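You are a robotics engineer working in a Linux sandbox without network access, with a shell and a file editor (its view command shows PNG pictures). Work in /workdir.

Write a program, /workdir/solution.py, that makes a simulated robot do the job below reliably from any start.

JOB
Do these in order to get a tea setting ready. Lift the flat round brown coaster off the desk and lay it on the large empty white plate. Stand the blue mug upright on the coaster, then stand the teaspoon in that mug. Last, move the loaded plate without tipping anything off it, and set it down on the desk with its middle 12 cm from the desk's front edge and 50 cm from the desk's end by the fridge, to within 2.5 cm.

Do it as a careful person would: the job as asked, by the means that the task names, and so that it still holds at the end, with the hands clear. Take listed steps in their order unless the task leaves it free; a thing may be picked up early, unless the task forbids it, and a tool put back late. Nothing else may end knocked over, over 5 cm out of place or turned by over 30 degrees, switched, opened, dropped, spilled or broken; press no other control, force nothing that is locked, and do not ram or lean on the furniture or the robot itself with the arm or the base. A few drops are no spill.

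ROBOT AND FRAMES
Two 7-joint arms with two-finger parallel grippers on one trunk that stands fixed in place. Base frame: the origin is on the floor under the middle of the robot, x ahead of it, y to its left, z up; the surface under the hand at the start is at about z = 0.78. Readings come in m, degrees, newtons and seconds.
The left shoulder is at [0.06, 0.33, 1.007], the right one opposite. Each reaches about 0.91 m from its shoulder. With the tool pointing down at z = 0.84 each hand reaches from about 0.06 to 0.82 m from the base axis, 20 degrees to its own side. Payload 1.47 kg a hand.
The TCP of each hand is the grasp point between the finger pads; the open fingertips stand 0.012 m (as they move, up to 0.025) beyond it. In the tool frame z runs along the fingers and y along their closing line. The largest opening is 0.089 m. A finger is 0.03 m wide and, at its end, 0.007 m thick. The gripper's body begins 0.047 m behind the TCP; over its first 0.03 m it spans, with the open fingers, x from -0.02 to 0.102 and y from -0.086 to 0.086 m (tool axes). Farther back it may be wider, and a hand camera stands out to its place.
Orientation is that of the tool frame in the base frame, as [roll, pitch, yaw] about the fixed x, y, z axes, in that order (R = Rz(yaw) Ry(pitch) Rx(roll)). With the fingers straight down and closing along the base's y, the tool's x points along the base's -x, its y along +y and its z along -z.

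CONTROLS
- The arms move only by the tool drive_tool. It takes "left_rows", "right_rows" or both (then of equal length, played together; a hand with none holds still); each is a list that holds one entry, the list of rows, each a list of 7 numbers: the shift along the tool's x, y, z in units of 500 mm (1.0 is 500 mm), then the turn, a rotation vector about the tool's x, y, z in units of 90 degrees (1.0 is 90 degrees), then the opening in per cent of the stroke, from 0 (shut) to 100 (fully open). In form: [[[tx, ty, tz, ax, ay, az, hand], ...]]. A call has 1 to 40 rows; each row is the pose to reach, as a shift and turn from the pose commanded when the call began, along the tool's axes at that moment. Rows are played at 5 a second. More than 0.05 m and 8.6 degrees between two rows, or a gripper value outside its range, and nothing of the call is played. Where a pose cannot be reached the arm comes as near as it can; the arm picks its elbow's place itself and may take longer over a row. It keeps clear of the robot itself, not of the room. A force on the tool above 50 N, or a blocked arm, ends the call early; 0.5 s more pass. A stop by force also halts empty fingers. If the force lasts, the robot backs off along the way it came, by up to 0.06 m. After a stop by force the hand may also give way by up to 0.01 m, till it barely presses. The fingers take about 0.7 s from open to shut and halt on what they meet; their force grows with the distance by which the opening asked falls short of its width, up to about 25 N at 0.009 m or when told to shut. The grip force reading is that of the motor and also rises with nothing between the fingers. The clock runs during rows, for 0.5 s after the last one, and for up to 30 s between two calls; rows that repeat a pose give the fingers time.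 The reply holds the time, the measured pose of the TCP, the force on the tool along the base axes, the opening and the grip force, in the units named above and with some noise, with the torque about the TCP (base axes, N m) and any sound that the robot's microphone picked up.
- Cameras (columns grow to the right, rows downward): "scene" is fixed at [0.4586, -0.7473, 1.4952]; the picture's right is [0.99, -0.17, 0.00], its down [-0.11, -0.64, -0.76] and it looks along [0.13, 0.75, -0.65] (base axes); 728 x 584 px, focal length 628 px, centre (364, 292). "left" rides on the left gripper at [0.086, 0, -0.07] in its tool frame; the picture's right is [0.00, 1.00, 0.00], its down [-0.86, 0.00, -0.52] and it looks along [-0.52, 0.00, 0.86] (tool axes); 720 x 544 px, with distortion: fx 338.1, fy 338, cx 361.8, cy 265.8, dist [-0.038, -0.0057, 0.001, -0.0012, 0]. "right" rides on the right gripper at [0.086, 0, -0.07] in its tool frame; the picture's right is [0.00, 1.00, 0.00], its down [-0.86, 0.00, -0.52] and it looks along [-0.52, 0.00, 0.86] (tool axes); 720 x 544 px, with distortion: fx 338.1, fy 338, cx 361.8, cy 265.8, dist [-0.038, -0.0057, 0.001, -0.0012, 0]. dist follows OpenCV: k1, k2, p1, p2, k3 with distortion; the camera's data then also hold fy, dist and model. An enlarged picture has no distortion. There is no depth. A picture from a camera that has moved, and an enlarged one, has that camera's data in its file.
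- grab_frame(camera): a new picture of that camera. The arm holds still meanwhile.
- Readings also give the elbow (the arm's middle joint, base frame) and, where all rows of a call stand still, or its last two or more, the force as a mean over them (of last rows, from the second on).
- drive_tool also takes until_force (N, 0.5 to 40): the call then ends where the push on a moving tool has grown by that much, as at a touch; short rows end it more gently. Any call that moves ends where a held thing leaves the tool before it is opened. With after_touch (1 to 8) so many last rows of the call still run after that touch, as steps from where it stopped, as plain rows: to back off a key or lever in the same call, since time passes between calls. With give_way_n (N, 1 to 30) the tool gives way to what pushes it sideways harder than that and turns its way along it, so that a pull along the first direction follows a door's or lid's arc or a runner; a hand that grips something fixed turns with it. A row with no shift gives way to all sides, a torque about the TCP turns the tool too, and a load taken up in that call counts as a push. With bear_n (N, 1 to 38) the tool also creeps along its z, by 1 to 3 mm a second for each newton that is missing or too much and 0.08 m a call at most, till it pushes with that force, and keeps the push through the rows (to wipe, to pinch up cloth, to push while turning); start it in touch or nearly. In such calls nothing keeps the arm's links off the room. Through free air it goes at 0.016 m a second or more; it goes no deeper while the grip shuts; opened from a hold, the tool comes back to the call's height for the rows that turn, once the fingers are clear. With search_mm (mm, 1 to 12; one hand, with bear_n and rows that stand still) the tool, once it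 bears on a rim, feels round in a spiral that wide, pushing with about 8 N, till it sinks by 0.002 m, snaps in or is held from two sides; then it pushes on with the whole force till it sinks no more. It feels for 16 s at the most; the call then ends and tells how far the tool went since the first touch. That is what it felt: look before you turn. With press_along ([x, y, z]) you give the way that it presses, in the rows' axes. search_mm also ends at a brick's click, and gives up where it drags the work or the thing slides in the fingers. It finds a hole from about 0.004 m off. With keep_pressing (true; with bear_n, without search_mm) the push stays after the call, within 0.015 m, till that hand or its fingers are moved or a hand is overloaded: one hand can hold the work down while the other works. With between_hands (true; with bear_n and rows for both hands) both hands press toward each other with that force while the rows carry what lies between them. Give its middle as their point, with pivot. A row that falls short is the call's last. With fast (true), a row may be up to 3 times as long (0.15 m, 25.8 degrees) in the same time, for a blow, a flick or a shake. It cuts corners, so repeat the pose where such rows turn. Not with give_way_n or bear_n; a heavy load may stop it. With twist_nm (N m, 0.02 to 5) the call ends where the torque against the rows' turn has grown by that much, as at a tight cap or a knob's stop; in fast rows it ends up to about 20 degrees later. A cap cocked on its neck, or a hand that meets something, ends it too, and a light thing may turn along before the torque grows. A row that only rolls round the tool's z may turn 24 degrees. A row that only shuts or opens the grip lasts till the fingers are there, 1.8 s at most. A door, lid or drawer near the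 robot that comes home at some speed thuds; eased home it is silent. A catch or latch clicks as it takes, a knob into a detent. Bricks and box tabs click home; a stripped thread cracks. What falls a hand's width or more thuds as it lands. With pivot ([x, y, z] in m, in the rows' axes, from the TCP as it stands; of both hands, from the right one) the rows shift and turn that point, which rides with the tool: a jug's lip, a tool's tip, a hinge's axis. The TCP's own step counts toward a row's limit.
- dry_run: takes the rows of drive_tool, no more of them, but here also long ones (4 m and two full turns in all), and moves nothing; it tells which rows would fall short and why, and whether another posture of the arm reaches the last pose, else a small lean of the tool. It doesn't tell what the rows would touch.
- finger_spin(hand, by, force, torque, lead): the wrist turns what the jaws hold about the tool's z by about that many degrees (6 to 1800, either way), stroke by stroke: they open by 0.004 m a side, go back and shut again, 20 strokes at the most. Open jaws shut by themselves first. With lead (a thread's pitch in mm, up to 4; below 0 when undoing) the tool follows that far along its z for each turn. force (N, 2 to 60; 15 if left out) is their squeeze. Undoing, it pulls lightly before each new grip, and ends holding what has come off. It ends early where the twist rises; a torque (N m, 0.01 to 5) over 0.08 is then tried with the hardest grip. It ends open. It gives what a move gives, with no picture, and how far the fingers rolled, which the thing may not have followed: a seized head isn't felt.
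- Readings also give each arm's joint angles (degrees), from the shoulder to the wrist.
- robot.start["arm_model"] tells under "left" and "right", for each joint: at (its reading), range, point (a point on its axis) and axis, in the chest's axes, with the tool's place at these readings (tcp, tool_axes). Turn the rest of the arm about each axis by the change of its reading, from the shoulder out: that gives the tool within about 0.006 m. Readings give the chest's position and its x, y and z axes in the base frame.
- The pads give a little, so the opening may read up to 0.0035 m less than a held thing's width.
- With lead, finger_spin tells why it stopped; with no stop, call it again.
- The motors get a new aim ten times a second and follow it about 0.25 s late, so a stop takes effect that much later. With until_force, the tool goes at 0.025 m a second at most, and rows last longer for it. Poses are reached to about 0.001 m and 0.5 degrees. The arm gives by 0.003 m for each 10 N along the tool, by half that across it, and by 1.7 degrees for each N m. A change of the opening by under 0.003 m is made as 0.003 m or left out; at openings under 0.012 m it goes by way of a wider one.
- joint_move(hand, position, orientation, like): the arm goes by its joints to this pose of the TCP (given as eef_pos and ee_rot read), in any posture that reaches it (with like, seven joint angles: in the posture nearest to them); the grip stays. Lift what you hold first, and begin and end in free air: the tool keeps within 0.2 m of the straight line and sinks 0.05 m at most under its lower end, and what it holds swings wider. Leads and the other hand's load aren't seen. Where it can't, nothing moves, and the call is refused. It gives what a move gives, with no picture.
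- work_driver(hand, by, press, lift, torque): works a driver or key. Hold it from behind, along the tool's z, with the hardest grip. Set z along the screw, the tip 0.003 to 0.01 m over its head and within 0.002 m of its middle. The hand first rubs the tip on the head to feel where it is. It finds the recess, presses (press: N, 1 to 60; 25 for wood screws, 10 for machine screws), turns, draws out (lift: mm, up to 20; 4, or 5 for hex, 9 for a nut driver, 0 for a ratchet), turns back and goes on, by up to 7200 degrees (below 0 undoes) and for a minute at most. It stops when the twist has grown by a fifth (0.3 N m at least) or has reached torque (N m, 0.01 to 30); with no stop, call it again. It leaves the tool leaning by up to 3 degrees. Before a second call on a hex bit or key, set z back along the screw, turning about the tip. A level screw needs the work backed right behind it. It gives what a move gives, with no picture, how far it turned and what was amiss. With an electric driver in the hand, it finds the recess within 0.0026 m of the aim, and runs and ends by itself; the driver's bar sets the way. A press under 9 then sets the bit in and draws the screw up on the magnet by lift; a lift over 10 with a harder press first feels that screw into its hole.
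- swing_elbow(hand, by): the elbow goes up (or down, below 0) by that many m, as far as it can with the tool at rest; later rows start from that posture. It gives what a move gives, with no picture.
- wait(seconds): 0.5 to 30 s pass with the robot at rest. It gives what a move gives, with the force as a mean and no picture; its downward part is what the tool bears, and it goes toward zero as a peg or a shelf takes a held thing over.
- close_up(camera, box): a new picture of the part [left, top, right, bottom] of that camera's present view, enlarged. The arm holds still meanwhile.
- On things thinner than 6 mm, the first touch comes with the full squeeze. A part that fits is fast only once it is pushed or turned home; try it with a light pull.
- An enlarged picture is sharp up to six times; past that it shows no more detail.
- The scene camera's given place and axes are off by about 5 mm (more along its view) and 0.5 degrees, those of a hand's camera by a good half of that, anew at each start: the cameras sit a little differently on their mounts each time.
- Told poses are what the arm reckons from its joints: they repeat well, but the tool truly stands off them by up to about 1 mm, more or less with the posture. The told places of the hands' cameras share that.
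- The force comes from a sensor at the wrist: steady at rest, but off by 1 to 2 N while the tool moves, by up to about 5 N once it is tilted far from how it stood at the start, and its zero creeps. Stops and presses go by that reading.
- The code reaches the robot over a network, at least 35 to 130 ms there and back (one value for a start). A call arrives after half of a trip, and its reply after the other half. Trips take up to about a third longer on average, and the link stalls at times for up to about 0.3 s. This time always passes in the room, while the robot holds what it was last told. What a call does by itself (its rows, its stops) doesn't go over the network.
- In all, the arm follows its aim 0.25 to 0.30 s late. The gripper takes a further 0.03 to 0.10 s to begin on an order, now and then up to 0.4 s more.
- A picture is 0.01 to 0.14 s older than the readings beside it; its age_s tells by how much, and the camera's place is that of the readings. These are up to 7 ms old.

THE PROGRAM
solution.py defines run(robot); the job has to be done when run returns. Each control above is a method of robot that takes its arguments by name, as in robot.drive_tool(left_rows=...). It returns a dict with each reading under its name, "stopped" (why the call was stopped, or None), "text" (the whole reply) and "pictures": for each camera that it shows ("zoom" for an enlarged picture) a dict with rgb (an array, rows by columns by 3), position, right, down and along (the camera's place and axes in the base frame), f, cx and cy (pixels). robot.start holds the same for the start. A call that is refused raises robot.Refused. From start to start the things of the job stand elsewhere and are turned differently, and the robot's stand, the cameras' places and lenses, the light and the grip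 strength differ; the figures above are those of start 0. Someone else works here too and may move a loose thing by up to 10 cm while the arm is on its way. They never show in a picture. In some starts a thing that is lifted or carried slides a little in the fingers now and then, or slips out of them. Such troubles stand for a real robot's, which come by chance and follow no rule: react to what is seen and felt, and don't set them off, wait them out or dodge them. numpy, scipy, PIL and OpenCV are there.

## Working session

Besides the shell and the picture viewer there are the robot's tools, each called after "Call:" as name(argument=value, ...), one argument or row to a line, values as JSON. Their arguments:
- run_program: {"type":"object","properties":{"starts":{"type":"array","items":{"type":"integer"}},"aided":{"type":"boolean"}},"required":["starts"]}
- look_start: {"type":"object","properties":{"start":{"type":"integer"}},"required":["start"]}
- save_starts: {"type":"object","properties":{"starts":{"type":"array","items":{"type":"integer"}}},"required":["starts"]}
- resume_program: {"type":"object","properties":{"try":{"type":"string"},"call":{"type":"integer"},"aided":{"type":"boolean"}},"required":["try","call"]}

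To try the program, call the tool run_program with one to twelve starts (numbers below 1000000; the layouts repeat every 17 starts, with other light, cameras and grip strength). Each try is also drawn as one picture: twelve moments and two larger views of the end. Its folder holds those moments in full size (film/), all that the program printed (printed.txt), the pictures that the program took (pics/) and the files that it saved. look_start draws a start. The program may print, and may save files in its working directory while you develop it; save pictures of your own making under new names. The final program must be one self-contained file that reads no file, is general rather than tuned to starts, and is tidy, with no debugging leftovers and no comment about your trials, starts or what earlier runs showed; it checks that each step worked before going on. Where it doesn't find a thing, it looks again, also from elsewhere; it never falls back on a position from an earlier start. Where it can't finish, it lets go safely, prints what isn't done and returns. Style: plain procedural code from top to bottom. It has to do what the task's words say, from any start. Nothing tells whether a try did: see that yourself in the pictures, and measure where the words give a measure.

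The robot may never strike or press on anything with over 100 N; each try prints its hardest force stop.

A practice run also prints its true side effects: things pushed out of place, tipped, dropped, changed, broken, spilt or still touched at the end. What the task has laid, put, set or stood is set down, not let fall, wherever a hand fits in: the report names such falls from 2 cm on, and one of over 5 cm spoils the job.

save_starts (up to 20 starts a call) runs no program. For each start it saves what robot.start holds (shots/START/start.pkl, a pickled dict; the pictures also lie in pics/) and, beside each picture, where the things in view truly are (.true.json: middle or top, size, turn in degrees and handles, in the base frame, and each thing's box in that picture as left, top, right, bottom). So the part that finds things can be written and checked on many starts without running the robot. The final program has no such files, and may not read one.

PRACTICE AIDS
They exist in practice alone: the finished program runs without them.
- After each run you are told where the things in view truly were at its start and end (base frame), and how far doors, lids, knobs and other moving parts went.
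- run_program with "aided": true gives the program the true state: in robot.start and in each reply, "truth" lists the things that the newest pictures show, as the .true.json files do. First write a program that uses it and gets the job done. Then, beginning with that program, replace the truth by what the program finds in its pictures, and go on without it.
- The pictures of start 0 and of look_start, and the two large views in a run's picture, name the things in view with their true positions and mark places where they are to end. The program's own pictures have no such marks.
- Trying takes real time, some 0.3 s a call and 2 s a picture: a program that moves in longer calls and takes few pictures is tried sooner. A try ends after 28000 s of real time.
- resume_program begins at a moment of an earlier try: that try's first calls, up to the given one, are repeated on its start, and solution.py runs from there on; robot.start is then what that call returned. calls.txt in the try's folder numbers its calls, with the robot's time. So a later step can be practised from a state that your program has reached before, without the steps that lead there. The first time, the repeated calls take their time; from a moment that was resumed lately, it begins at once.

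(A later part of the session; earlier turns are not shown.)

View /workdir/dev/scene0.png

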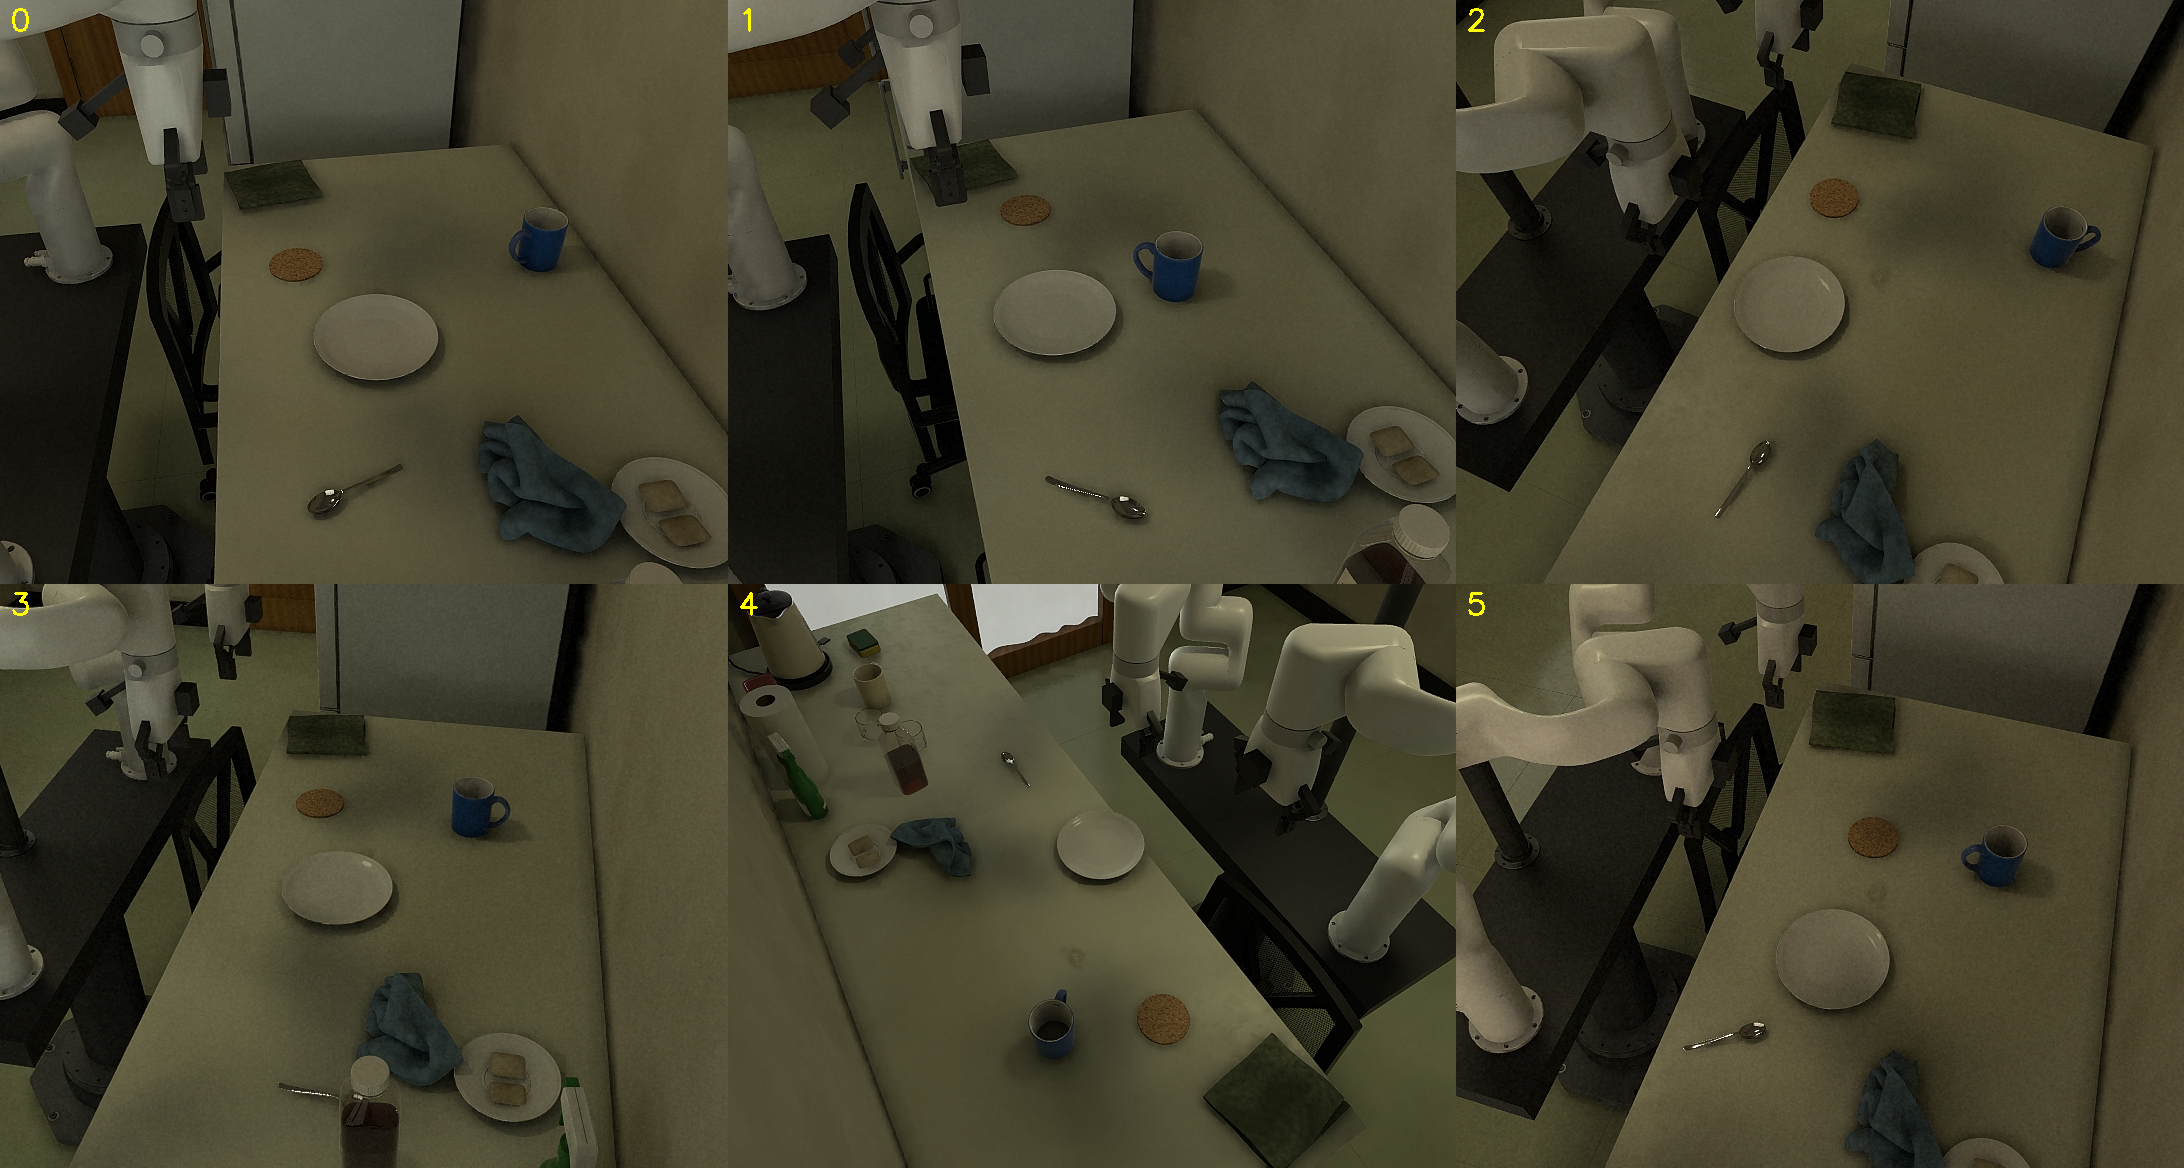

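View /workdir/dev/scene1.png

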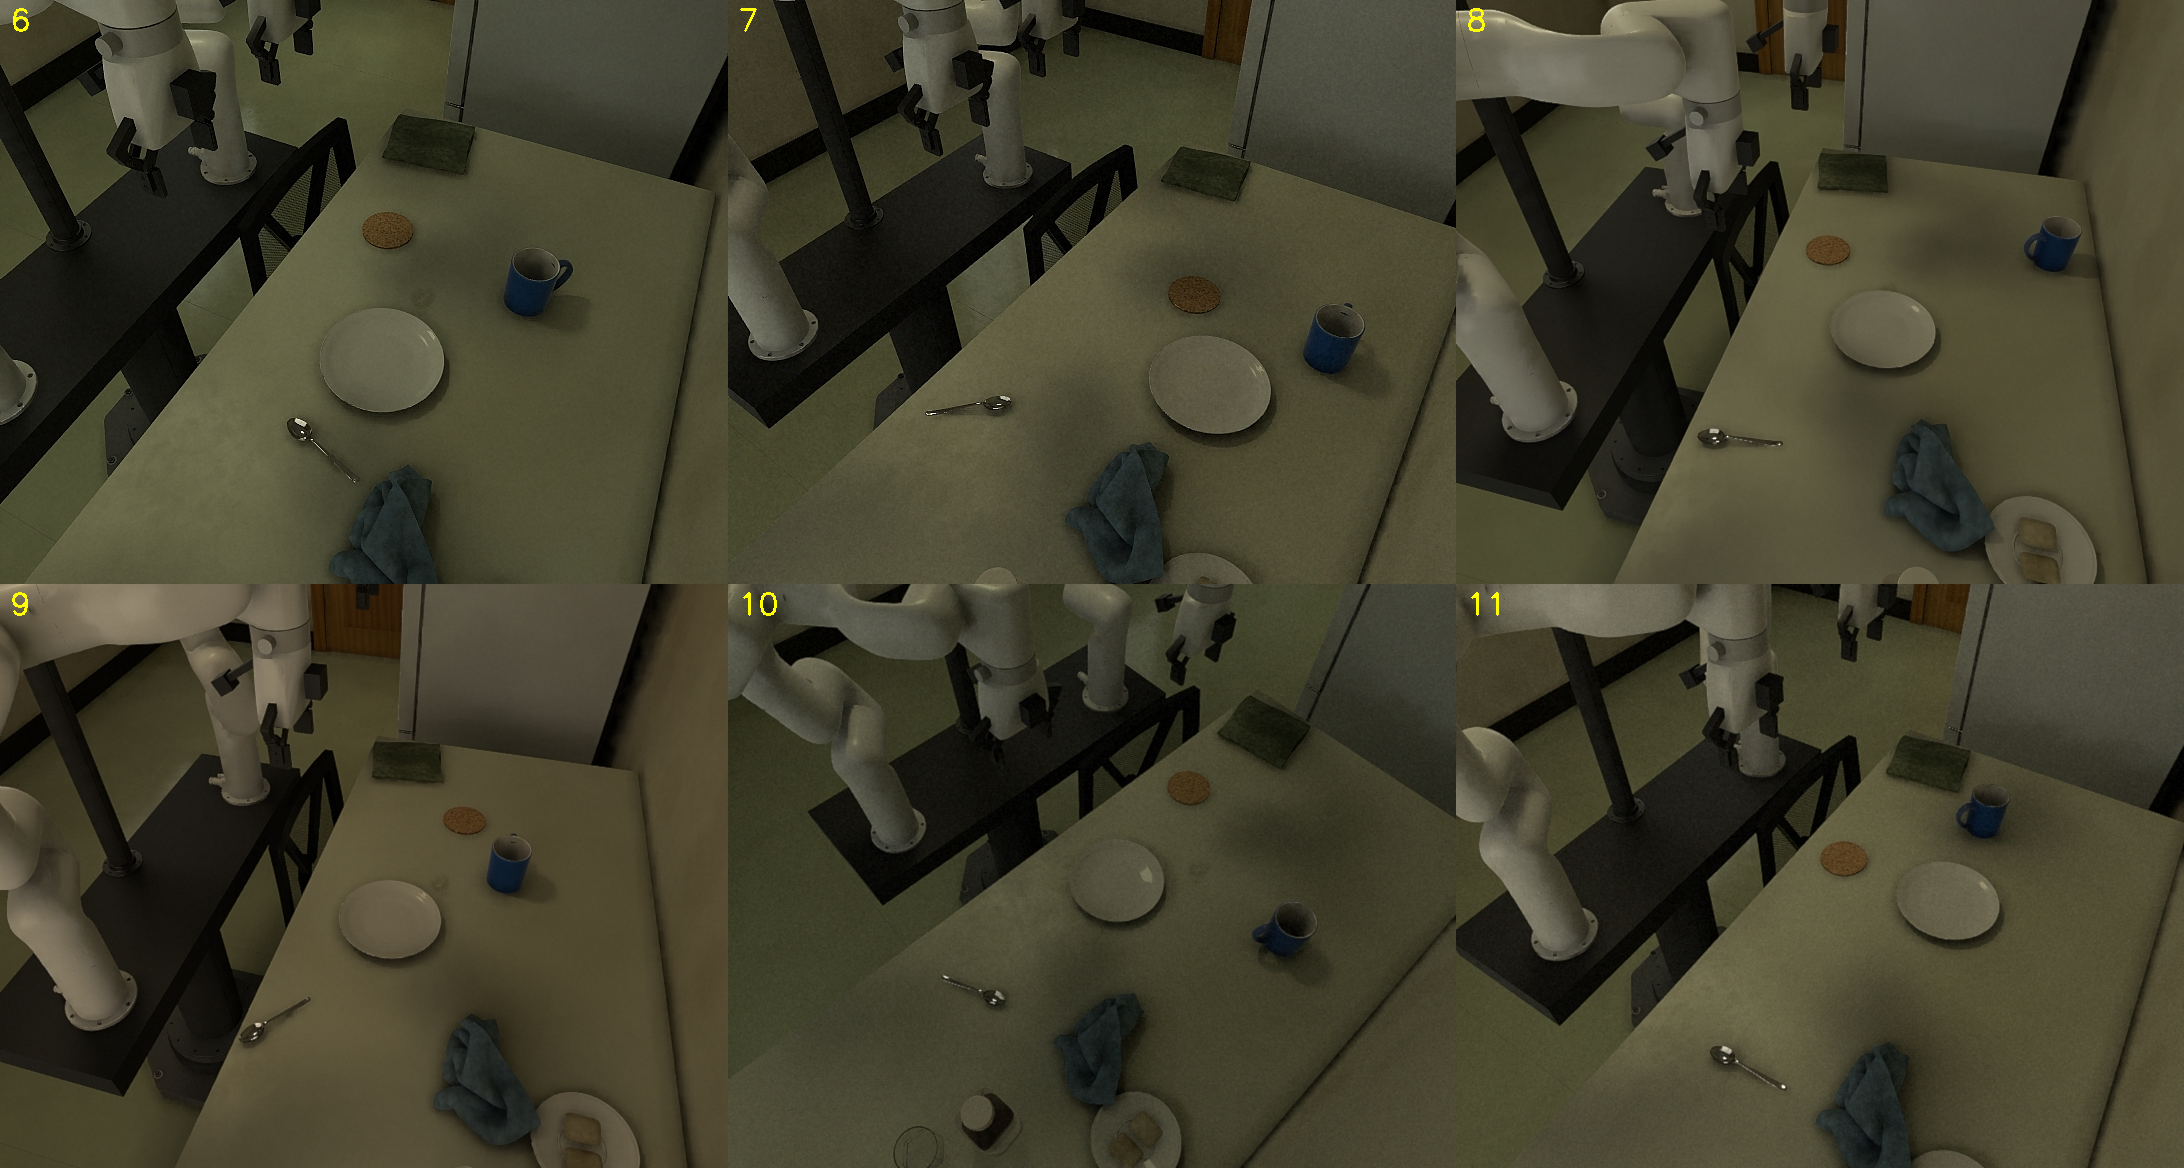

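View /workdir/dev/scene2.png

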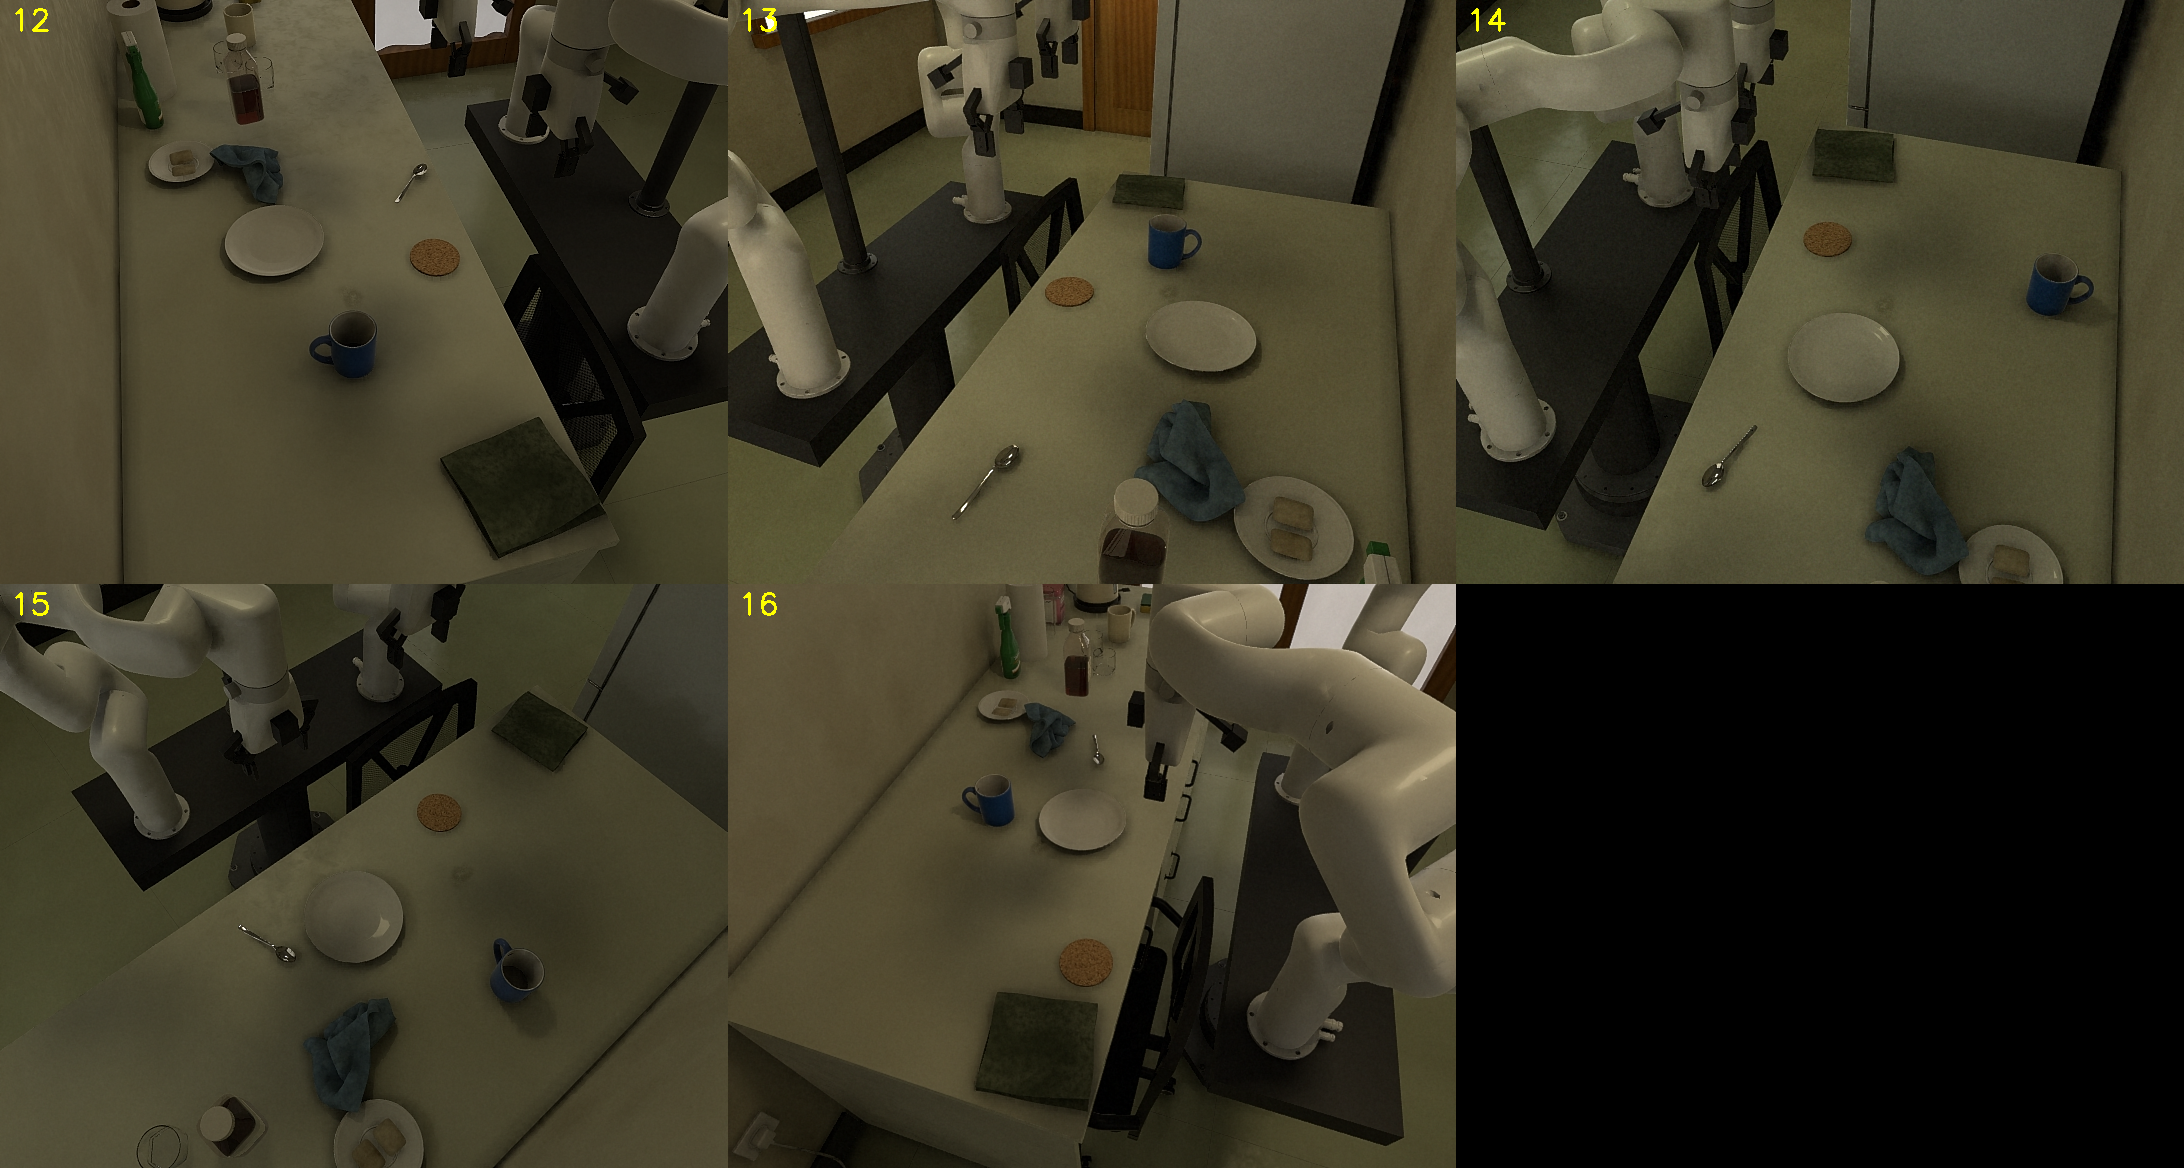

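```bash
cd /workdir; cat > dev/base.py <<'E'
import numpy as np, cv2, time
from scipy.spatial.transform import Rotation as Rot
from PIL import Image
np.set_printoptions(precision=4, suppress=True, linewidth=160)
UP=np.array([0,0,1.0])
G={}
def unit(v):
    v=np.asarray(v,float); return v/np.linalg.norm(v)
def heading(a): return np.array([np.cos(np.radians(a)),np.sin(np.radians(a)),0.0])
def frame(z,x=None,y=None):
    z=unit(z)
    if x is not None:
        y=unit(np.cross(z,x))
    else:
        y=unit(y-z*np.dot(y,z))
    return np.column_stack([np.cross(y,z),y,z])
def begin(robot):
    G['r']=robot; G['last']=robot.start
    G['open']={h:robot.start[h+'_opening'] for h in('left','right')}
def pose(h):
    r=G['last']; return np.array(r[h+'_eef_pos']),Rot.from_euler('xyz',r[h+'_ee_rot'],degrees=True).as_matrix()
def note(r):
    if 'left_eef_pos' in r: G['last']=r
    if 'truth' in r: G['truth']=r['truth']
    return r
def tip(w): return 0.012+np.sqrt(0.055**2-(w/2-0.0089)**2)-0.042
def move(goals,v=0.2,w=35,hold=0,**kw):
    # goals: hand -> (p,R,opening)
    n=1; plan={}
    for h,(p,R,o) in goals.items():
        p0,R0=pose(h)
        d=np.zeros(3) if p is None else R0.T@(np.asarray(p)-p0)
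        a=np.zeros(3) if R is None else Rot.from_matrix(R0.T@R).as_rotvec(degrees=True)
        if o is not None: G['open'][h]=o
        plan[h]=(d,a)
        n=max(n,int(np.ceil(np.linalg.norm(d)/(v/5))),int(np.ceil(np.linalg.norm(a)/(w/5))))
    if n>40-hold:
        half={}
        for h,(d,a) in plan.items():
            p0,R0=pose(h); half[h]=(p0+R0@d/2,R0@Rot.from_rotvec(a/2,degrees=True).as_matrix(),None)
            goals[h]=(p0+R0@d,R0@Rot.from_rotvec(a,degrees=True).as_matrix(),None)
        r=move(half,v,w,0,**kw)
        return r if r['stopped'] else move(goals,v,w,hold,**kw)
    args={}
    for h,(d,a) in plan.items():
        pc=float(np.clip(G['open'][h]/0.0888*100,0,100))
        args[h+'_rows']=[[[*(d*s/0.5).tolist(),*(a*s/90).tolist(),pc] for s in [min(1,(i+1)/n) for i in range(n+hold)]]]
    return note(G['r'].drive_tool(**args,**kw))
def go(h,p=None,R=None,o=None,**kw): return move({h:(p,R,o)},**kw)
def show(tag,h):
    r=G['last']
    print(tag,'t',r['time_s'],'p',r[h+'_eef_pos'],'rot',r[h+'_ee_rot'],'F',r[h+'_ft_force'],'T',r[h+'_wrist_torque'],'o',r[h+'_opening'],'g',r[h+'_grip_force'],'q',r[h+'_joint angles'],'STOP' if r['stopped'] else '',r['stopped'] or '')
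def look(c):
    r=note(G['r'].grab_frame(camera=c)); return r['pictures'][c]
def zoom(c,box):
    r=note(G['r'].close_up(camera=c,box=[int(b) for b in box])); return r['pictures']['zoom']
def project(pic,P):
    P=np.atleast_2d(P)-pic['position']
    z=P@pic['along']; x=P@pic['right']/z; y=P@pic['down']/z
    if pic.get('dist') is not None:
        k1,k2,p1,p2,k3=pic['dist']; r2=x*x+y*y; k=1+k1*r2+k2*r2*r2+k3*r2**3
        x,y=x*k+2*p1*x*y+p2*(r2+2*x*x),y*k+p1*(r2+2*y*y)+2*p2*x*y
    return np.column_stack([pic['cx']+pic['f']*x,pic['cy']+pic.get('fy',pic['f'])*y])
def zoom_at(c,pic,P,size):
    u=project(pic,P)[0]; s=size*pic['f']/((np.asarray(P)-pic['position'])@pic['along'])/2
    H,W=pic['rgb'].shape[:2]
    return zoom(c,[max(0,u[0]-s),max(0,u[1]-s*.8),min(W,u[0]+s),min(H,u[1]+s*.8)])
def truth(name):
    t=G.get('truth') or G['r'].start['truth']
    if isinstance(t,dict): t=t['things']
    for x in t:
        if x['name']==name: return x
E
cat > dev/e1.py <<'E'
def run(robot):
    begin(robot)
    print(robot.start['truth'])
    sc=robot.start['pictures']['scene']
    c=np.array(truth('coaster')['centre']); pl=np.array(truth('side plate')['centre']); m=np.array(truth('mug')['centre']); sp=np.array(truth('teaspoon')['centre'])
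    zoom_at('scene',sc,m,0.17); zoom_at('scene',sc,pl,0.24); zoom_at('scene',sc,sp,0.17)
    h='left'
    go('right',[0.35,-0.35,1.1])
    d=heading(180)
    R=frame(-UP,x=d)
    p=c-d*0.055
    r=go(h,[p[0],p[1],0.95],R); print(r['text']); print(r.keys())
    look(h)
    go(h,[p[0],p[1],0.805],R); show('low',h)
    r=go(h,[p[0],p[1],0.785],R,v=0.01,until_force=3); show('touch',h); print(r['text'])
    z=pose(h)[0][2]
    go(h,[p[0],p[1],0.7935],R); show('up',h)
    look(h)
    p=c-d*0.034
    go(h,[p[0],p[1],0.7935],R,v=0.03); show('wedge',h)
    look(h); print(truth('coaster'))
    go(h,o=0.08,hold=3); show('shut',h)
    look(h); print(truth('coaster'))
    go(h,[p[0],p[1],0.83],R,v=0.05); show('lift',h)
    look(h); print(truth('coaster'))
    note(robot.wait(seconds=5)); show('wait',h)
    look(h); print(truth('coaster'))
    zoom_at('scene',sc,c+[0,0,0.05],0.3)
E
cat dev/base.py dev/e1.py > solution.py
```

```text
(no output)
```

Call:
run_program(
  starts=[0],
  aided=true,
)

```text
start 0: the program ran to its end; ended at 20 s after 19 calls; force stops 0; side effects: none; picture: runs/002_start0/film.png
truly, at the start (base frame, m): coaster middle [0.482, 0.204, 0.783], turned -38.0 degrees; side plate middle [0.594, -0.025, 0.79], turned 81.0 degrees; mug middle [0.917, 0.137, 0.827], turned -160.0 degrees; teaspoon middle [0.523, -0.289, 0.787], turned -159.0 degrees; desk top fridge end top [0.69, 0.21, 0.78], turned -90.0 degrees
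truly, at the end (base frame, m): coaster middle [0.47, 0.204, 0.783], turned -36.0 degrees; side plate middle [0.594, -0.025, 0.79], turned 81.0 degrees; mug middle [0.917, 0.137, 0.827], turned -160.0 degrees; teaspoon middle [0.523, -0.289, 0.787], turned -159.0 degrees; desk top fridge end top [0.69, 0.21, 0.78], turned -90.0 degrees; wide desk drawer middle [0.552, 0.224, 0.67], slid to 0.0 (shut 0.0, open 0.34); green rag middle [0.453, 0.509, 0.787], its own corners [[0.347, 0.581, 0.783], [0.349, 0.566, 0.79], [0.526, 0.6, 0.79], [0.525, 0.603, 0.783]], 53% lying open; chair seat middle [0.449, 0.282, 0.461], turned to 0.0 degrees (shut 0.0, open 360.0); lid middle [0.73, -0.55, 0.978], turned -82.0 degrees
truly, parts that move: wide desk drawer slides from 0 (shut) to 340 (open) mm: 0 at the start, 0 to 0 on the way, 0 at the end; chair seat turns from 0 (shut) to 360 (open) degrees: 0 at the start, 0 to 0 on the way, 0 at the end
 38.4, -175.8] STOP stopped in row 8 (left hand): the force on the tool changed by as much as was asked; the commanded pose now lies on the row's line, as far along as the tool got
time_s: 8.8
left_eef_pos: [0.5366, 0.2029, 0.7923]
left_ee_rot: [-180.0, 0.0, 180.0]
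left_ft_force: [-0.3, -0.3, 0.4]
left_wrist_torque: [-0.02, -0.02, -0.03]
left_opening: 0.0888
left_grip_force: 0.2
left_joint angles: [40.2, 21.9, -25.7, 122.7, 15.1, 38.4, -175.8]
left_elbow: [0.1921, 0.2479, 1.261]
right_eef_pos: [0.3504, -0.3492, 1.1009]
right_ee_rot: [180.0, 0.0, 180.0]
right_ft_force: [0.0, 0.0, -0.2]
right_wrist_torque: [0.0, 0.01, 0.0]
right_opening: 0.0888
right_grip_force: 0.0
right_joint angles: [49.1, -46.2, -31.9, 125.3, -22.5, 95.8, -156.5]
right_elbow: [-0.0369, -0.4849, 1.2418]
left joints allow a turn about the tool's z of: [0.0, -360.0]
chest position: [-0.0, -0.0001, 1.0069]
chest axes: [[1.0, 0.0, 0.0], [0.0, 1.0, 0.0], [0.0, 0.0, 1.0]]
stopped in row 8 (left hand): the force on the tool changed by as much as was asked; the commanded pose now lies on the row's line, as far along as the tool got
up t 9.5 p [0.5376, 0.2042, 0.7935] rot [-180.0, 0.0, 180.0] F [-0.1, -0.2, 0.0] T [0.03, -0.02, -0.01] o 0.0888 g 0.0 q [40.1, 21.9, -25.8, 122.5, 15.0, 38.6, -175.9]  
wedge t 10.9 p [0.5158, 0.2041, 0.7932] rot [-180.0, 0.0, 180.0] F [-0.2, 0.1, 0.0] T [-0.01, -0.02, 0.0] o 0.0888 g 0.0 q [41.4, 18.5, -26.0, 127.4, 13.5, 36.6, -174.3]  
{'name': 'coaster', 'centre': [0.479, 0.204, 0.783], 'size': [0.1, 0.1, 0.006], 'yaw': -37.0, 'tilt': 0, 'foot_top_z': [0.78, 0.786]}
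shut t 12.6 p [0.5167, 0.2041, 0.7954] rot [-180.0, 0.2, 180.0] F [0.1, 0.0, 4.5] T [0.01, 0.03, -0.02] o 0.0804 g 1.4 q [41.5, 18.2, -26.1, 127.4, 13.3, 36.7, -174.1]  
{'name': 'coaster', 'centre': [0.47, 0.204, 0.783], 'size': [0.1, 0.1, 0.006], 'yaw': -36.0, 'tilt': 0, 'foot_top_z': [0.78, 0.786]}
lift t 14.0 p [0.5146, 0.2043, 0.8278] rot [-180.0, 0.1, 179.9] F [-0.5, -0.1, -0.3] T [0.01, -0.07, 0.01] o 0.0801 g 0.0 q [42.3, 13.6, -27.2, 126.8, 9.3, 41.4, -171.4]  
{'name': 'coaster', 'centre': [0.47, 0.204, 0.783], 'size': [0.1, 0.1, 0.006], 'yaw': -36.0, 'tilt': 0, 'foot_top_z': [0.78, 0.786]}
wait t 19.6 p [0.5147, 0.2043, 0.8277] rot [-180.0, -0.1, 179.9] F [-0.3, -0.2, -0.2] T [0.03, -0.05, -0.01] o 0.0801 g 0.0 q [42.2, 13.6, -27.2, 126.7, 9.4, 41.5, -171.4]  
{'name': 'coaster', 'centre': [0.47, 0.204, 0.783], 'size': [0.1, 0.1, 0.006], 'yaw': -36.0, 'tilt': 0, 'foot_top_z': [0.78, 0.786]}
```

```bash
cd /workdir; ls runs/002_start0 runs/002_start0/pics; cat runs/002_start0/calls.txt | cut -c1-200 | head -30; head -c 3000 runs/002_start0/printed.txt | tail -c 1900
cat > dev/mont.py <<'E'
import sys, numpy as np, cv2
out=sys.argv[1]; cols=int(sys.argv[2]); w=int(sys.argv[3]); fs=sys.argv[4:]
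ims=[]
for f in fs:
    im=cv2.imread(f); s=min(w/im.shape[1],w*.8/im.shape[0]); im=cv2.resize(im,None,fx=s,fy=s,interpolation=cv2.INTER_AREA)
    im=(255*(im/255.)**0.7).astype(np.uint8)
    c=np.zeros((int(w*.8)+1,w+1,3),np.uint8); c[:im.shape[0],:im.shape[1]]=im
    cv2.putText(c,f.split('/')[-1][:-4] if len(set(x.split('/')[1] for x in fs))==1 else f.split('/')[1]+'/'+f.split('/')[-1][:-4],(4,14),0,.45,(0,255,255),1); ims.append(c)
while len(ims)%cols: ims.append(np.zeros_like(ims[0]))
cv2.imwrite(out,np.vstack([np.hstack(ims[i:i+cols]) for i in range(0,len(ims),cols)]))
E
python3 dev/mont.py dev/m.png 3 560 $(ls runs/002_start0/pics/*.png | grep -v /000_ | head -9)
```

```text
runs/002_start0:
calls.txt
film
film.png
pics
printed.txt
solution.py

runs/002_start0/pics:
000_left.json
000_left.png
000_right.json
000_right.png
000_scene.json
000_scene.png
001_zoom.json
001_zoom.png
002_zoom.json
002_zoom.png
003_zoom.json
003_zoom.png
007_left.json
007_left.png
011_left.json
011_left.png
014_left.json
014_left.png
016_left.json
016_left.png
018_left.json
018_left.png
021_left.json
021_left.png
022_zoom.json
022_zoom.png
1 0.1 s close_up
2 0.1 s close_up
3 0.2 s close_up
4 2.8 s drive_tool
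5 5.1 s drive_tool
6 5.1 s grab_frame
7 6.5 s drive_tool
8 8.8 s drive_tool
9 9.5 s drive_tool
10 9.6 s grab_frame
11 10.9 s drive_tool
12 11.0 s grab_frame
13 12.6 s drive_tool
14 12.6 s grab_frame
15 14.0 s drive_tool
16 14.1 s grab_frame
17 19.6 s wait
18 19.7 s grab_frame
19 19.7 s close_up
t_ft_force: [-0.1, -0.3, 0.0]
right_wrist_torque: [0.04, 0.0, -0.01]
right_opening: 0.0888
right_grip_force: 0.0
right_joint angles: [49.1, -46.2, -31.9, 125.3, -22.6, 95.8, -156.5]
right_elbow: [-0.0369, -0.4849, 1.2418]
left joints allow a turn about the tool's z of: [0.0, -360.0]
chest position: [-0.0, -0.0001, 1.0069]
chest axes: [[1.0, 0.0, 0.0001], [0.0, 1.0, 0.0], [-0.0001, 0.0, 1.0]]
dict_keys(['stopped', 'text', 'time_s', 'left_eef_pos', 'left_ee_rot', 'left_ft_force', 'left_wrist_torque', 'left_opening', 'left_grip_force', 'left_joint angles', 'left_elbow', 'right_eef_pos', 'right_ee_rot', 'right_ft_force', 'right_wrist_torque', 'right_opening', 'right_grip_force', 'right_joint angles', 'right_elbow', "left joints allow a turn about the tool's z of", 'chest position', 'chest axes', 'truth', 'pictures'])
low t 6.5 p [0.5375, 0.2042, 0.8046] rot [179.9, -0.1, 180.0] F [-0.2, -0.2, 0.0] T [0.01, -0.03, -0.01] o 0.0888 g 0.0 q [41.3, 20.6, -27.2, 122.2, 14.3, 40.3, -175.4]  
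touch t 8.8 p [0.5366, 0.2029, 0.7923] rot [-180.0, 0.0, 180.0] F [-0.3, -0.3, 0.4] T [-0.02, -0.02, -0.03] o 0.0888 g 0.2 q [40.2, 21.9, -25.7, 122.7, 15.1, 38.4, -175.8] STOP stopped in row 8 (left hand): the force on the tool changed by as much as was asked; the commanded pose now lies on the row's line, as far along as the tool got
time_s: 8.8
left_eef_pos: [0.5366, 0.2029, 0.7923]
left_ee_rot: [-180.0, 0.0, 180.0]
left_ft_force: [-0.3, -0.3, 0.4]
left_wrist_torque: [-0.02, -0.02, -0.03]
left_opening: 0.0888
left_grip_force: 0.2
left_joint angles: [40.2, 21.9, -25.7, 122.7, 15.1, 38.4, -175.8]
left_elbow: [0.1921, 0.2479, 1.261]
right_eef_pos: [0.3504, -0.3492, 1.1009]
right_ee_rot: [180.0, 0.0, 180.0]
right_ft_force: [0.0, 0.0, -0.2]
right_wrist_torque: [0.0, 0.01, 0.0]
right_opening: 0.0888
right_grip_force: 0.0
right_joint angles: [49.1, -46.2, -31.9, 125.3, -22.5, 95.8, -156.5]
right
```

View /workdir/dev/m.png

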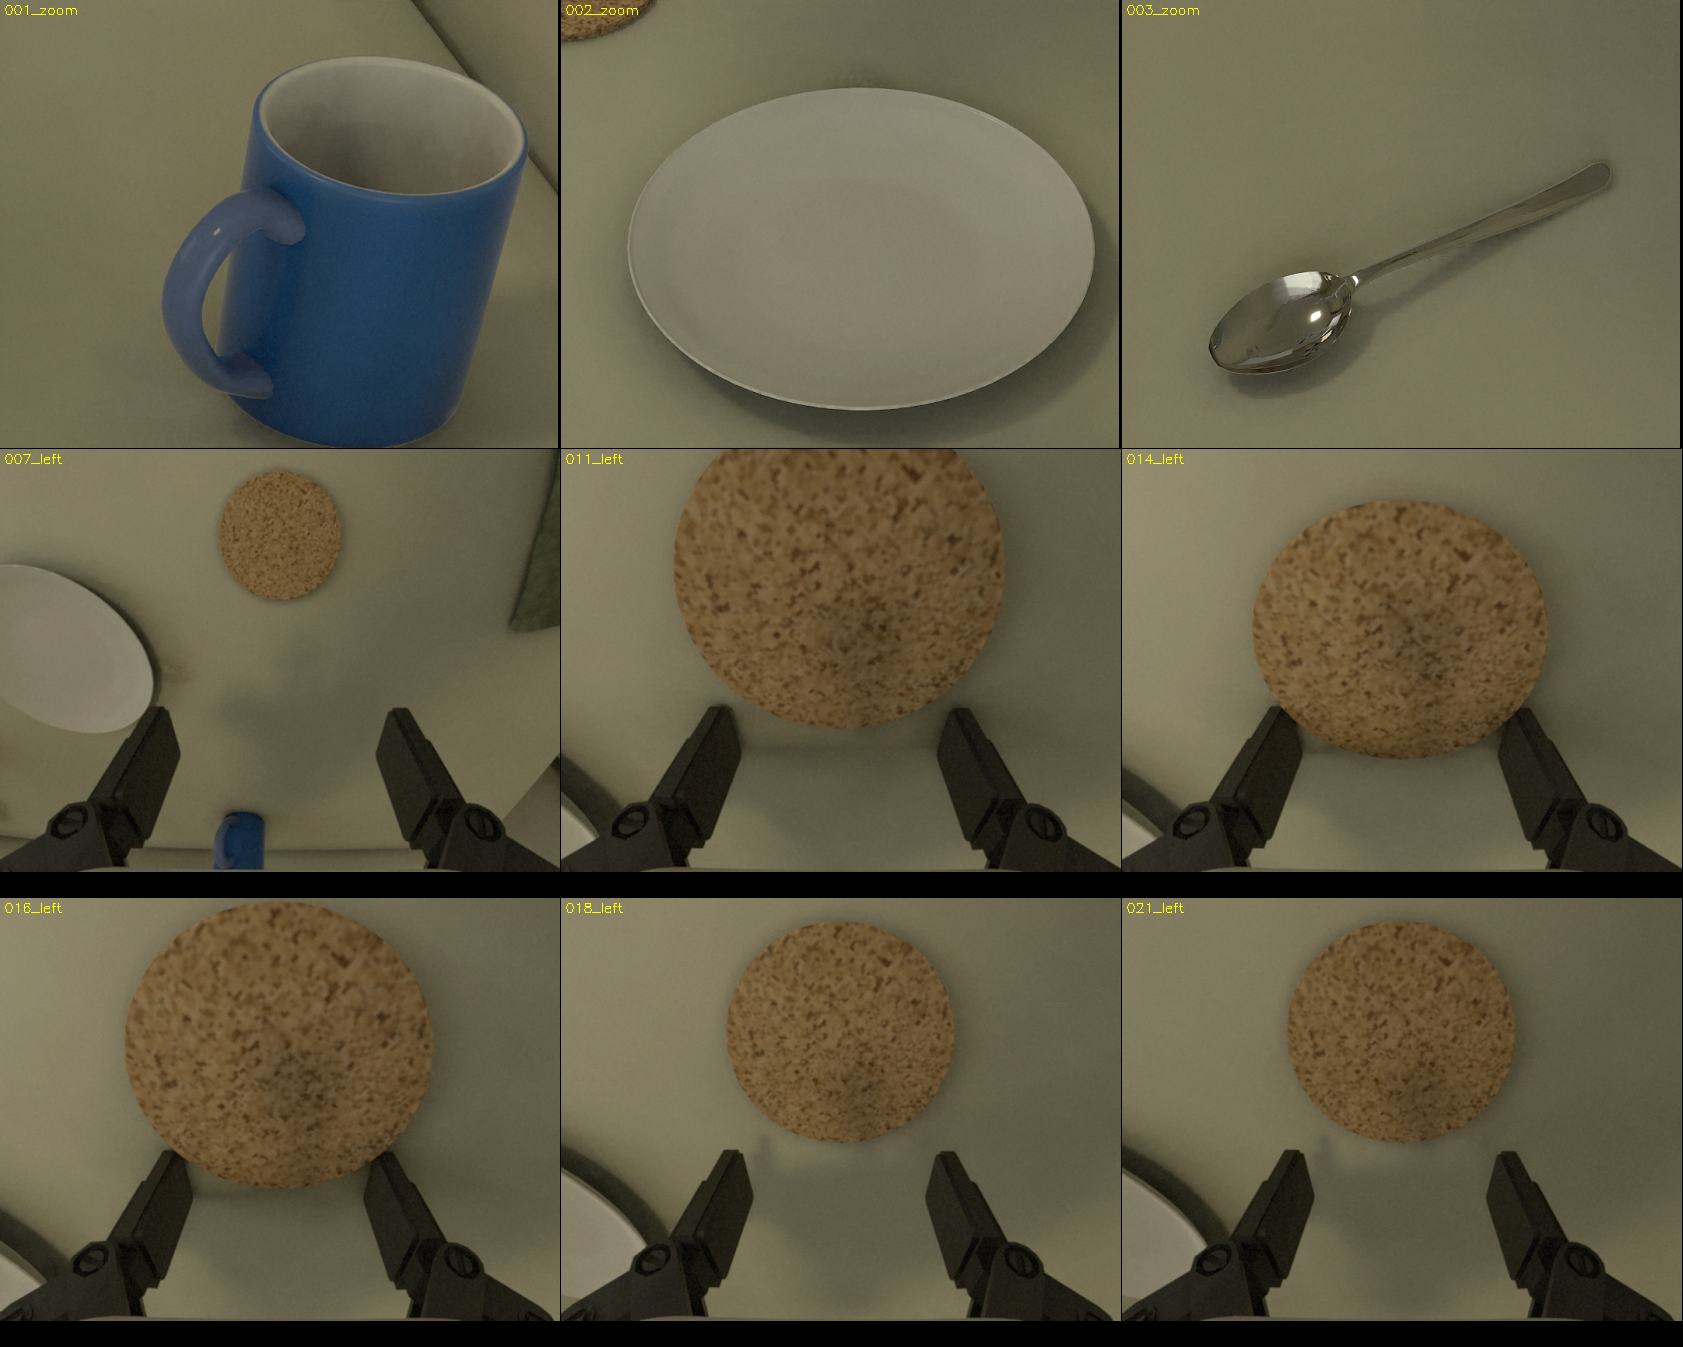

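```bash
cd /workdir; cat >> dev/base.py <<'E'
def lean_pose(point,yaw,lean,w,xs=1,inset=0.0):
    # pad's end edge of the lower finger at point; tool heads along yaw, leaning from vertical
    d=heading(yaw); a=np.radians(lean)
    z=d*np.sin(a)-UP*np.cos(a); n=d*np.cos(a)+UP*np.sin(a)
    x=np.cross(UP,d)*xs
    return np.asarray(point)-z*(tip(w)-inset)+n*w/2, frame(z,x=x)
def jmove(h,p,R,like=None):
    kw={} if like is None else {'like':like}
    return note(G['r'].joint_move(hand=h,position=[float(v) for v in p],orientation=Rot.from_matrix(R).as_euler('xyz',degrees=True).tolist(),**kw))
E
cat > dev/e2.py <<'E'
def run(robot):
    begin(robot)
    sc=robot.start['pictures']['scene']
    c=np.array(truth('coaster')['centre']); pl=np.array(truth('side plate')['centre'])
    p,R=pose('right'); zoom_at('scene',sc,p+[0,0,0.1],0.4)
    go('right',[0.42,-0.3,1.0]); p,R=pose('right'); zoom_at('scene',sc,p+[0,0,0.1],0.4)
    yaw=80; lean=28; w=0.025
    def pair(c,r,z,yaw=yaw):
        return {'left':(*lean_pose([*(c+heading(yaw)*r)[:2],z],yaw+180,lean,w,1),w),'right':(*lean_pose([*(c-heading(yaw)*r)[:2],z],yaw,lean,w,-1),w)}
    g=pair(c,0.12,0.92)
    for h in g:
        r=jmove(h,*g[h][:2],like=[20,0,0,100,0,90,0]); show('jm',h)
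    print(r['text'])
    look('left'); look('right'); look('scene')
    move(pair(c,0.062,0.795)); show('low','left'); show('low','right')
    zs={}
    for h in g:
        go(h,pose(h)[0]-UP*0.02,v=0.01,until_force=3); show('touch',h); zs[h]=pose(h)[0][2]-pair(c,0.062,0.78)[h][0][2]
    print(zs)
    def pair2(c,r,dz,yaw=yaw):
        g=pair(c,r,0.78+dz,yaw)
        return {h:(g[h][0]+UP*zs[h],g[h][1],g[h][2]) for h in g}
    move(pair2(c,0.062,0.0005),v=0.02)
    move(pair2(c,0.051,0.0005),v=0.02); show('near','left'); show('near','right')
    move(pair2(c,0.047,0.0005),v=0.01,hold=2); show('sq','left'); show('sq','right')
    look('left'); look('right'); zoom_at('scene',sc,c,0.25); print(truth('coaster'))
    move(pair2(c,0.047,0.04),v=0.03,hold=2); show('lift','left'); show('lift','right')
    look('left'); zoom_at('scene',sc,c,0.25); print(truth('coaster'))
    move(pair2(pl,0.047,0.04),v=0.08,hold=2); show('over','left'); show('over','right')
    look('left'); print(truth('coaster'))
E
cat dev/base.py dev/e2.py > solution.py
```

```text
(no output)
```

Call:
run_program(
  starts=[0],
  aided=true,
)

```text
start 0: the program ran to its end; ended at 26 s after 22 calls; force stops 0; side effects: coaster is still touched; picture: runs/003_start0/film.png
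truly, at the start (base frame, m): coaster middle [0.482, 0.204, 0.783], turned -38.0 degrees; side plate middle [0.594, -0.025, 0.79], turned 81.0 degrees; mug middle [0.917, 0.137, 0.827], turned -160.0 degrees; teaspoon middle [0.523, -0.289, 0.787], turned -159.0 degrees; desk top fridge end top [0.69, 0.21, 0.78], turned -90.0 degrees
truly, at the end (base frame, m): coaster middle [0.594, -0.025, 0.822], turned -36.0 degrees; side plate middle [0.594, -0.025, 0.79], turned 81.0 degrees; mug middle [0.917, 0.137, 0.827], turned -160.0 degrees; teaspoon middle [0.523, -0.289, 0.787], turned -159.0 degrees; desk top fridge end top [0.69, 0.21, 0.78], turned -90.0 degrees; wide desk drawer middle [0.552, 0.224, 0.67], slid to 0.0 (shut 0.0, open 0.34); blue rag middle [0.743, -0.321, 0.804], its own corners [[0.734, -0.284, 0.783], [0.684, -0.386, 0.783], [0.815, -0.365, 0.786], [0.717, -0.213, 0.783]], 31% lying open; top desk drawer middle [0.556, -0.369, 0.672], slid to 0.0 (shut 0.0, open 0.34); tea bag middle [0.9, -0.366, 0.791], turned -90.0 degrees; saucer middle [0.9, -0.39, 0.79], turned -90.0 degrees
truly, parts that move: top desk drawer slides from 0 (shut) to 340 (open) mm: 0 at the start, 0 to 0 on the way, 0 at the end; wide desk drawer slides from 0 (shut) to 340 (open) mm: 0 at the start, 0 to 0 on the way, 0 at the end; chair seat turns from 0 (shut) to 360 (open) degrees: 0 at the start, 0 to 0 on the way, 0 at the end
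 t 13.2 p [0.4934, 0.2661, 0.8106] rot [152.2, -0.1, -9.6] F [-0.4, -0.3, 0.9] T [0.04, -0.04, -0.02] o 0.0249 g 0.1 q [2.8, 13.8, -5.5, 129.3, 38.4, 50.2, -40.8] STOP stopped in row 8 (left hand): the force on the tool changed by as much as was asked; the commanded pose now lies on the row's line, as far along as the tool got
touch t 15.5 p [0.471, 0.1412, 0.8108] rot [-152.0, -0.2, -10.1] F [-0.2, 0.3, 0.5] T [-0.04, -0.03, -0.04] o 0.0249 g 0.0 q [51.9, 30.6, -4.4, 109.8, 48.3, 21.9, 16.1] STOP stopped in row 9 (right hand): the force on the tool changed by as much as was asked; the commanded pose now lies on the row's line, as far along as the tool got
{'left': np.float64(0.002762054584010243), 'right': np.float64(0.002962054584010221)}
near t 17.4 p [0.4908, 0.2557, 0.811] rot [151.7, -0.1, -10.1] F [-0.1, 0.0, -0.1] T [-0.02, -0.04, -0.01] o 0.0249 g 0.0 q [3.3, 13.6, -4.8, 129.7, 39.1, 50.0, -40.6]  
near t 17.4 p [0.4732, 0.1534, 0.8116] rot [-152.1, 0.3, -10.1] F [-0.3, 0.2, 0.0] T [0.0, -0.04, -0.03] o 0.0249 g 0.0 q [52.6, 32.1, -4.9, 107.2, 47.0, 23.1, 18.2]  
sq t 19.2 p [0.4902, 0.252, 0.8114] rot [152.1, 0.2, -9.7] F [0.2, 3.3, -0.2] T [0.06, -0.06, -0.03] o 0.0255 g 1.4 q [3.9, 13.3, -4.6, 130.0, 38.7, 49.5, -39.3]  
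sq t 19.2 p [0.4737, 0.1555, 0.811] rot [-152.2, -0.2, -10.2] F [-1.1, -3.4, 1.1] T [-0.1, -0.03, -0.05] o 0.0252 g 1.6 q [53.2, 32.4, -5.2, 107.0, 46.5, 22.7, 18.9]  
{'name': 'coaster', 'centre': [0.482, 0.204, 0.783], 'size': [0.1, 0.1, 0.006], 'yaw': -37.0, 'tilt': 0, 'foot_top_z': [0.78, 0.786]}
lift t 21.8 p [0.4906, 0.2522, 0.8506] rot [152.3, 0.1, -9.6] F [0.2, 5.2, -0.4] T [0.13, -0.07, -0.03] o 0.026 g 2.5 q [3.9, 8.3, -5.3, 129.2, 35.3, 54.1, -35.0]  
lift t 21.8 p [0.4739, 0.1564, 0.8499] rot [-152.1, -0.2, -9.9] F [-0.9, -5.0, -0.1] T [-0.16, -0.04, -0.06] o 0.0255 g 2.4 q [54.6, 28.1, -7.7, 107.0, 42.2, 26.7, 23.3]  
{'name': 'coaster', 'centre': [0.482, 0.204, 0.822], 'size': [0.1, 0.1, 0.006], 'yaw': -37.0, 'tilt': 0, 'foot_top_z': [0.819, 0.825]}
over t 26.1 p [0.6013, 0.0228, 0.8514] rot [152.1, -0.2, -10.0] F [1.2, 5.6, -0.2] T [0.15, -0.08, 0.01] o 0.026 g 2.6 q [18.8, 33.0, 3.5, 94.9, 33.3, 51.0, -9.4]  
over t 26.1 p [0.5867, -0.0735, 0.8491] rot [-152.0, 0.3, -10.0] F [-1.8, -5.3, -0.2] T [-0.2, -0.03, -0.02] o 0.026 g 2.1 q [31.7, 23.9, -13.1, 111.0, 48.0, 41.3, -5.5]  
{'name': 'coaster', 'centre': [0.594, -0.025, 0.822], 'size': [0.1, 0.1, 0.006], 'yaw': -36.0, 'tilt': 1, 'foot_top_z': [0.818, 0.826]}
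```

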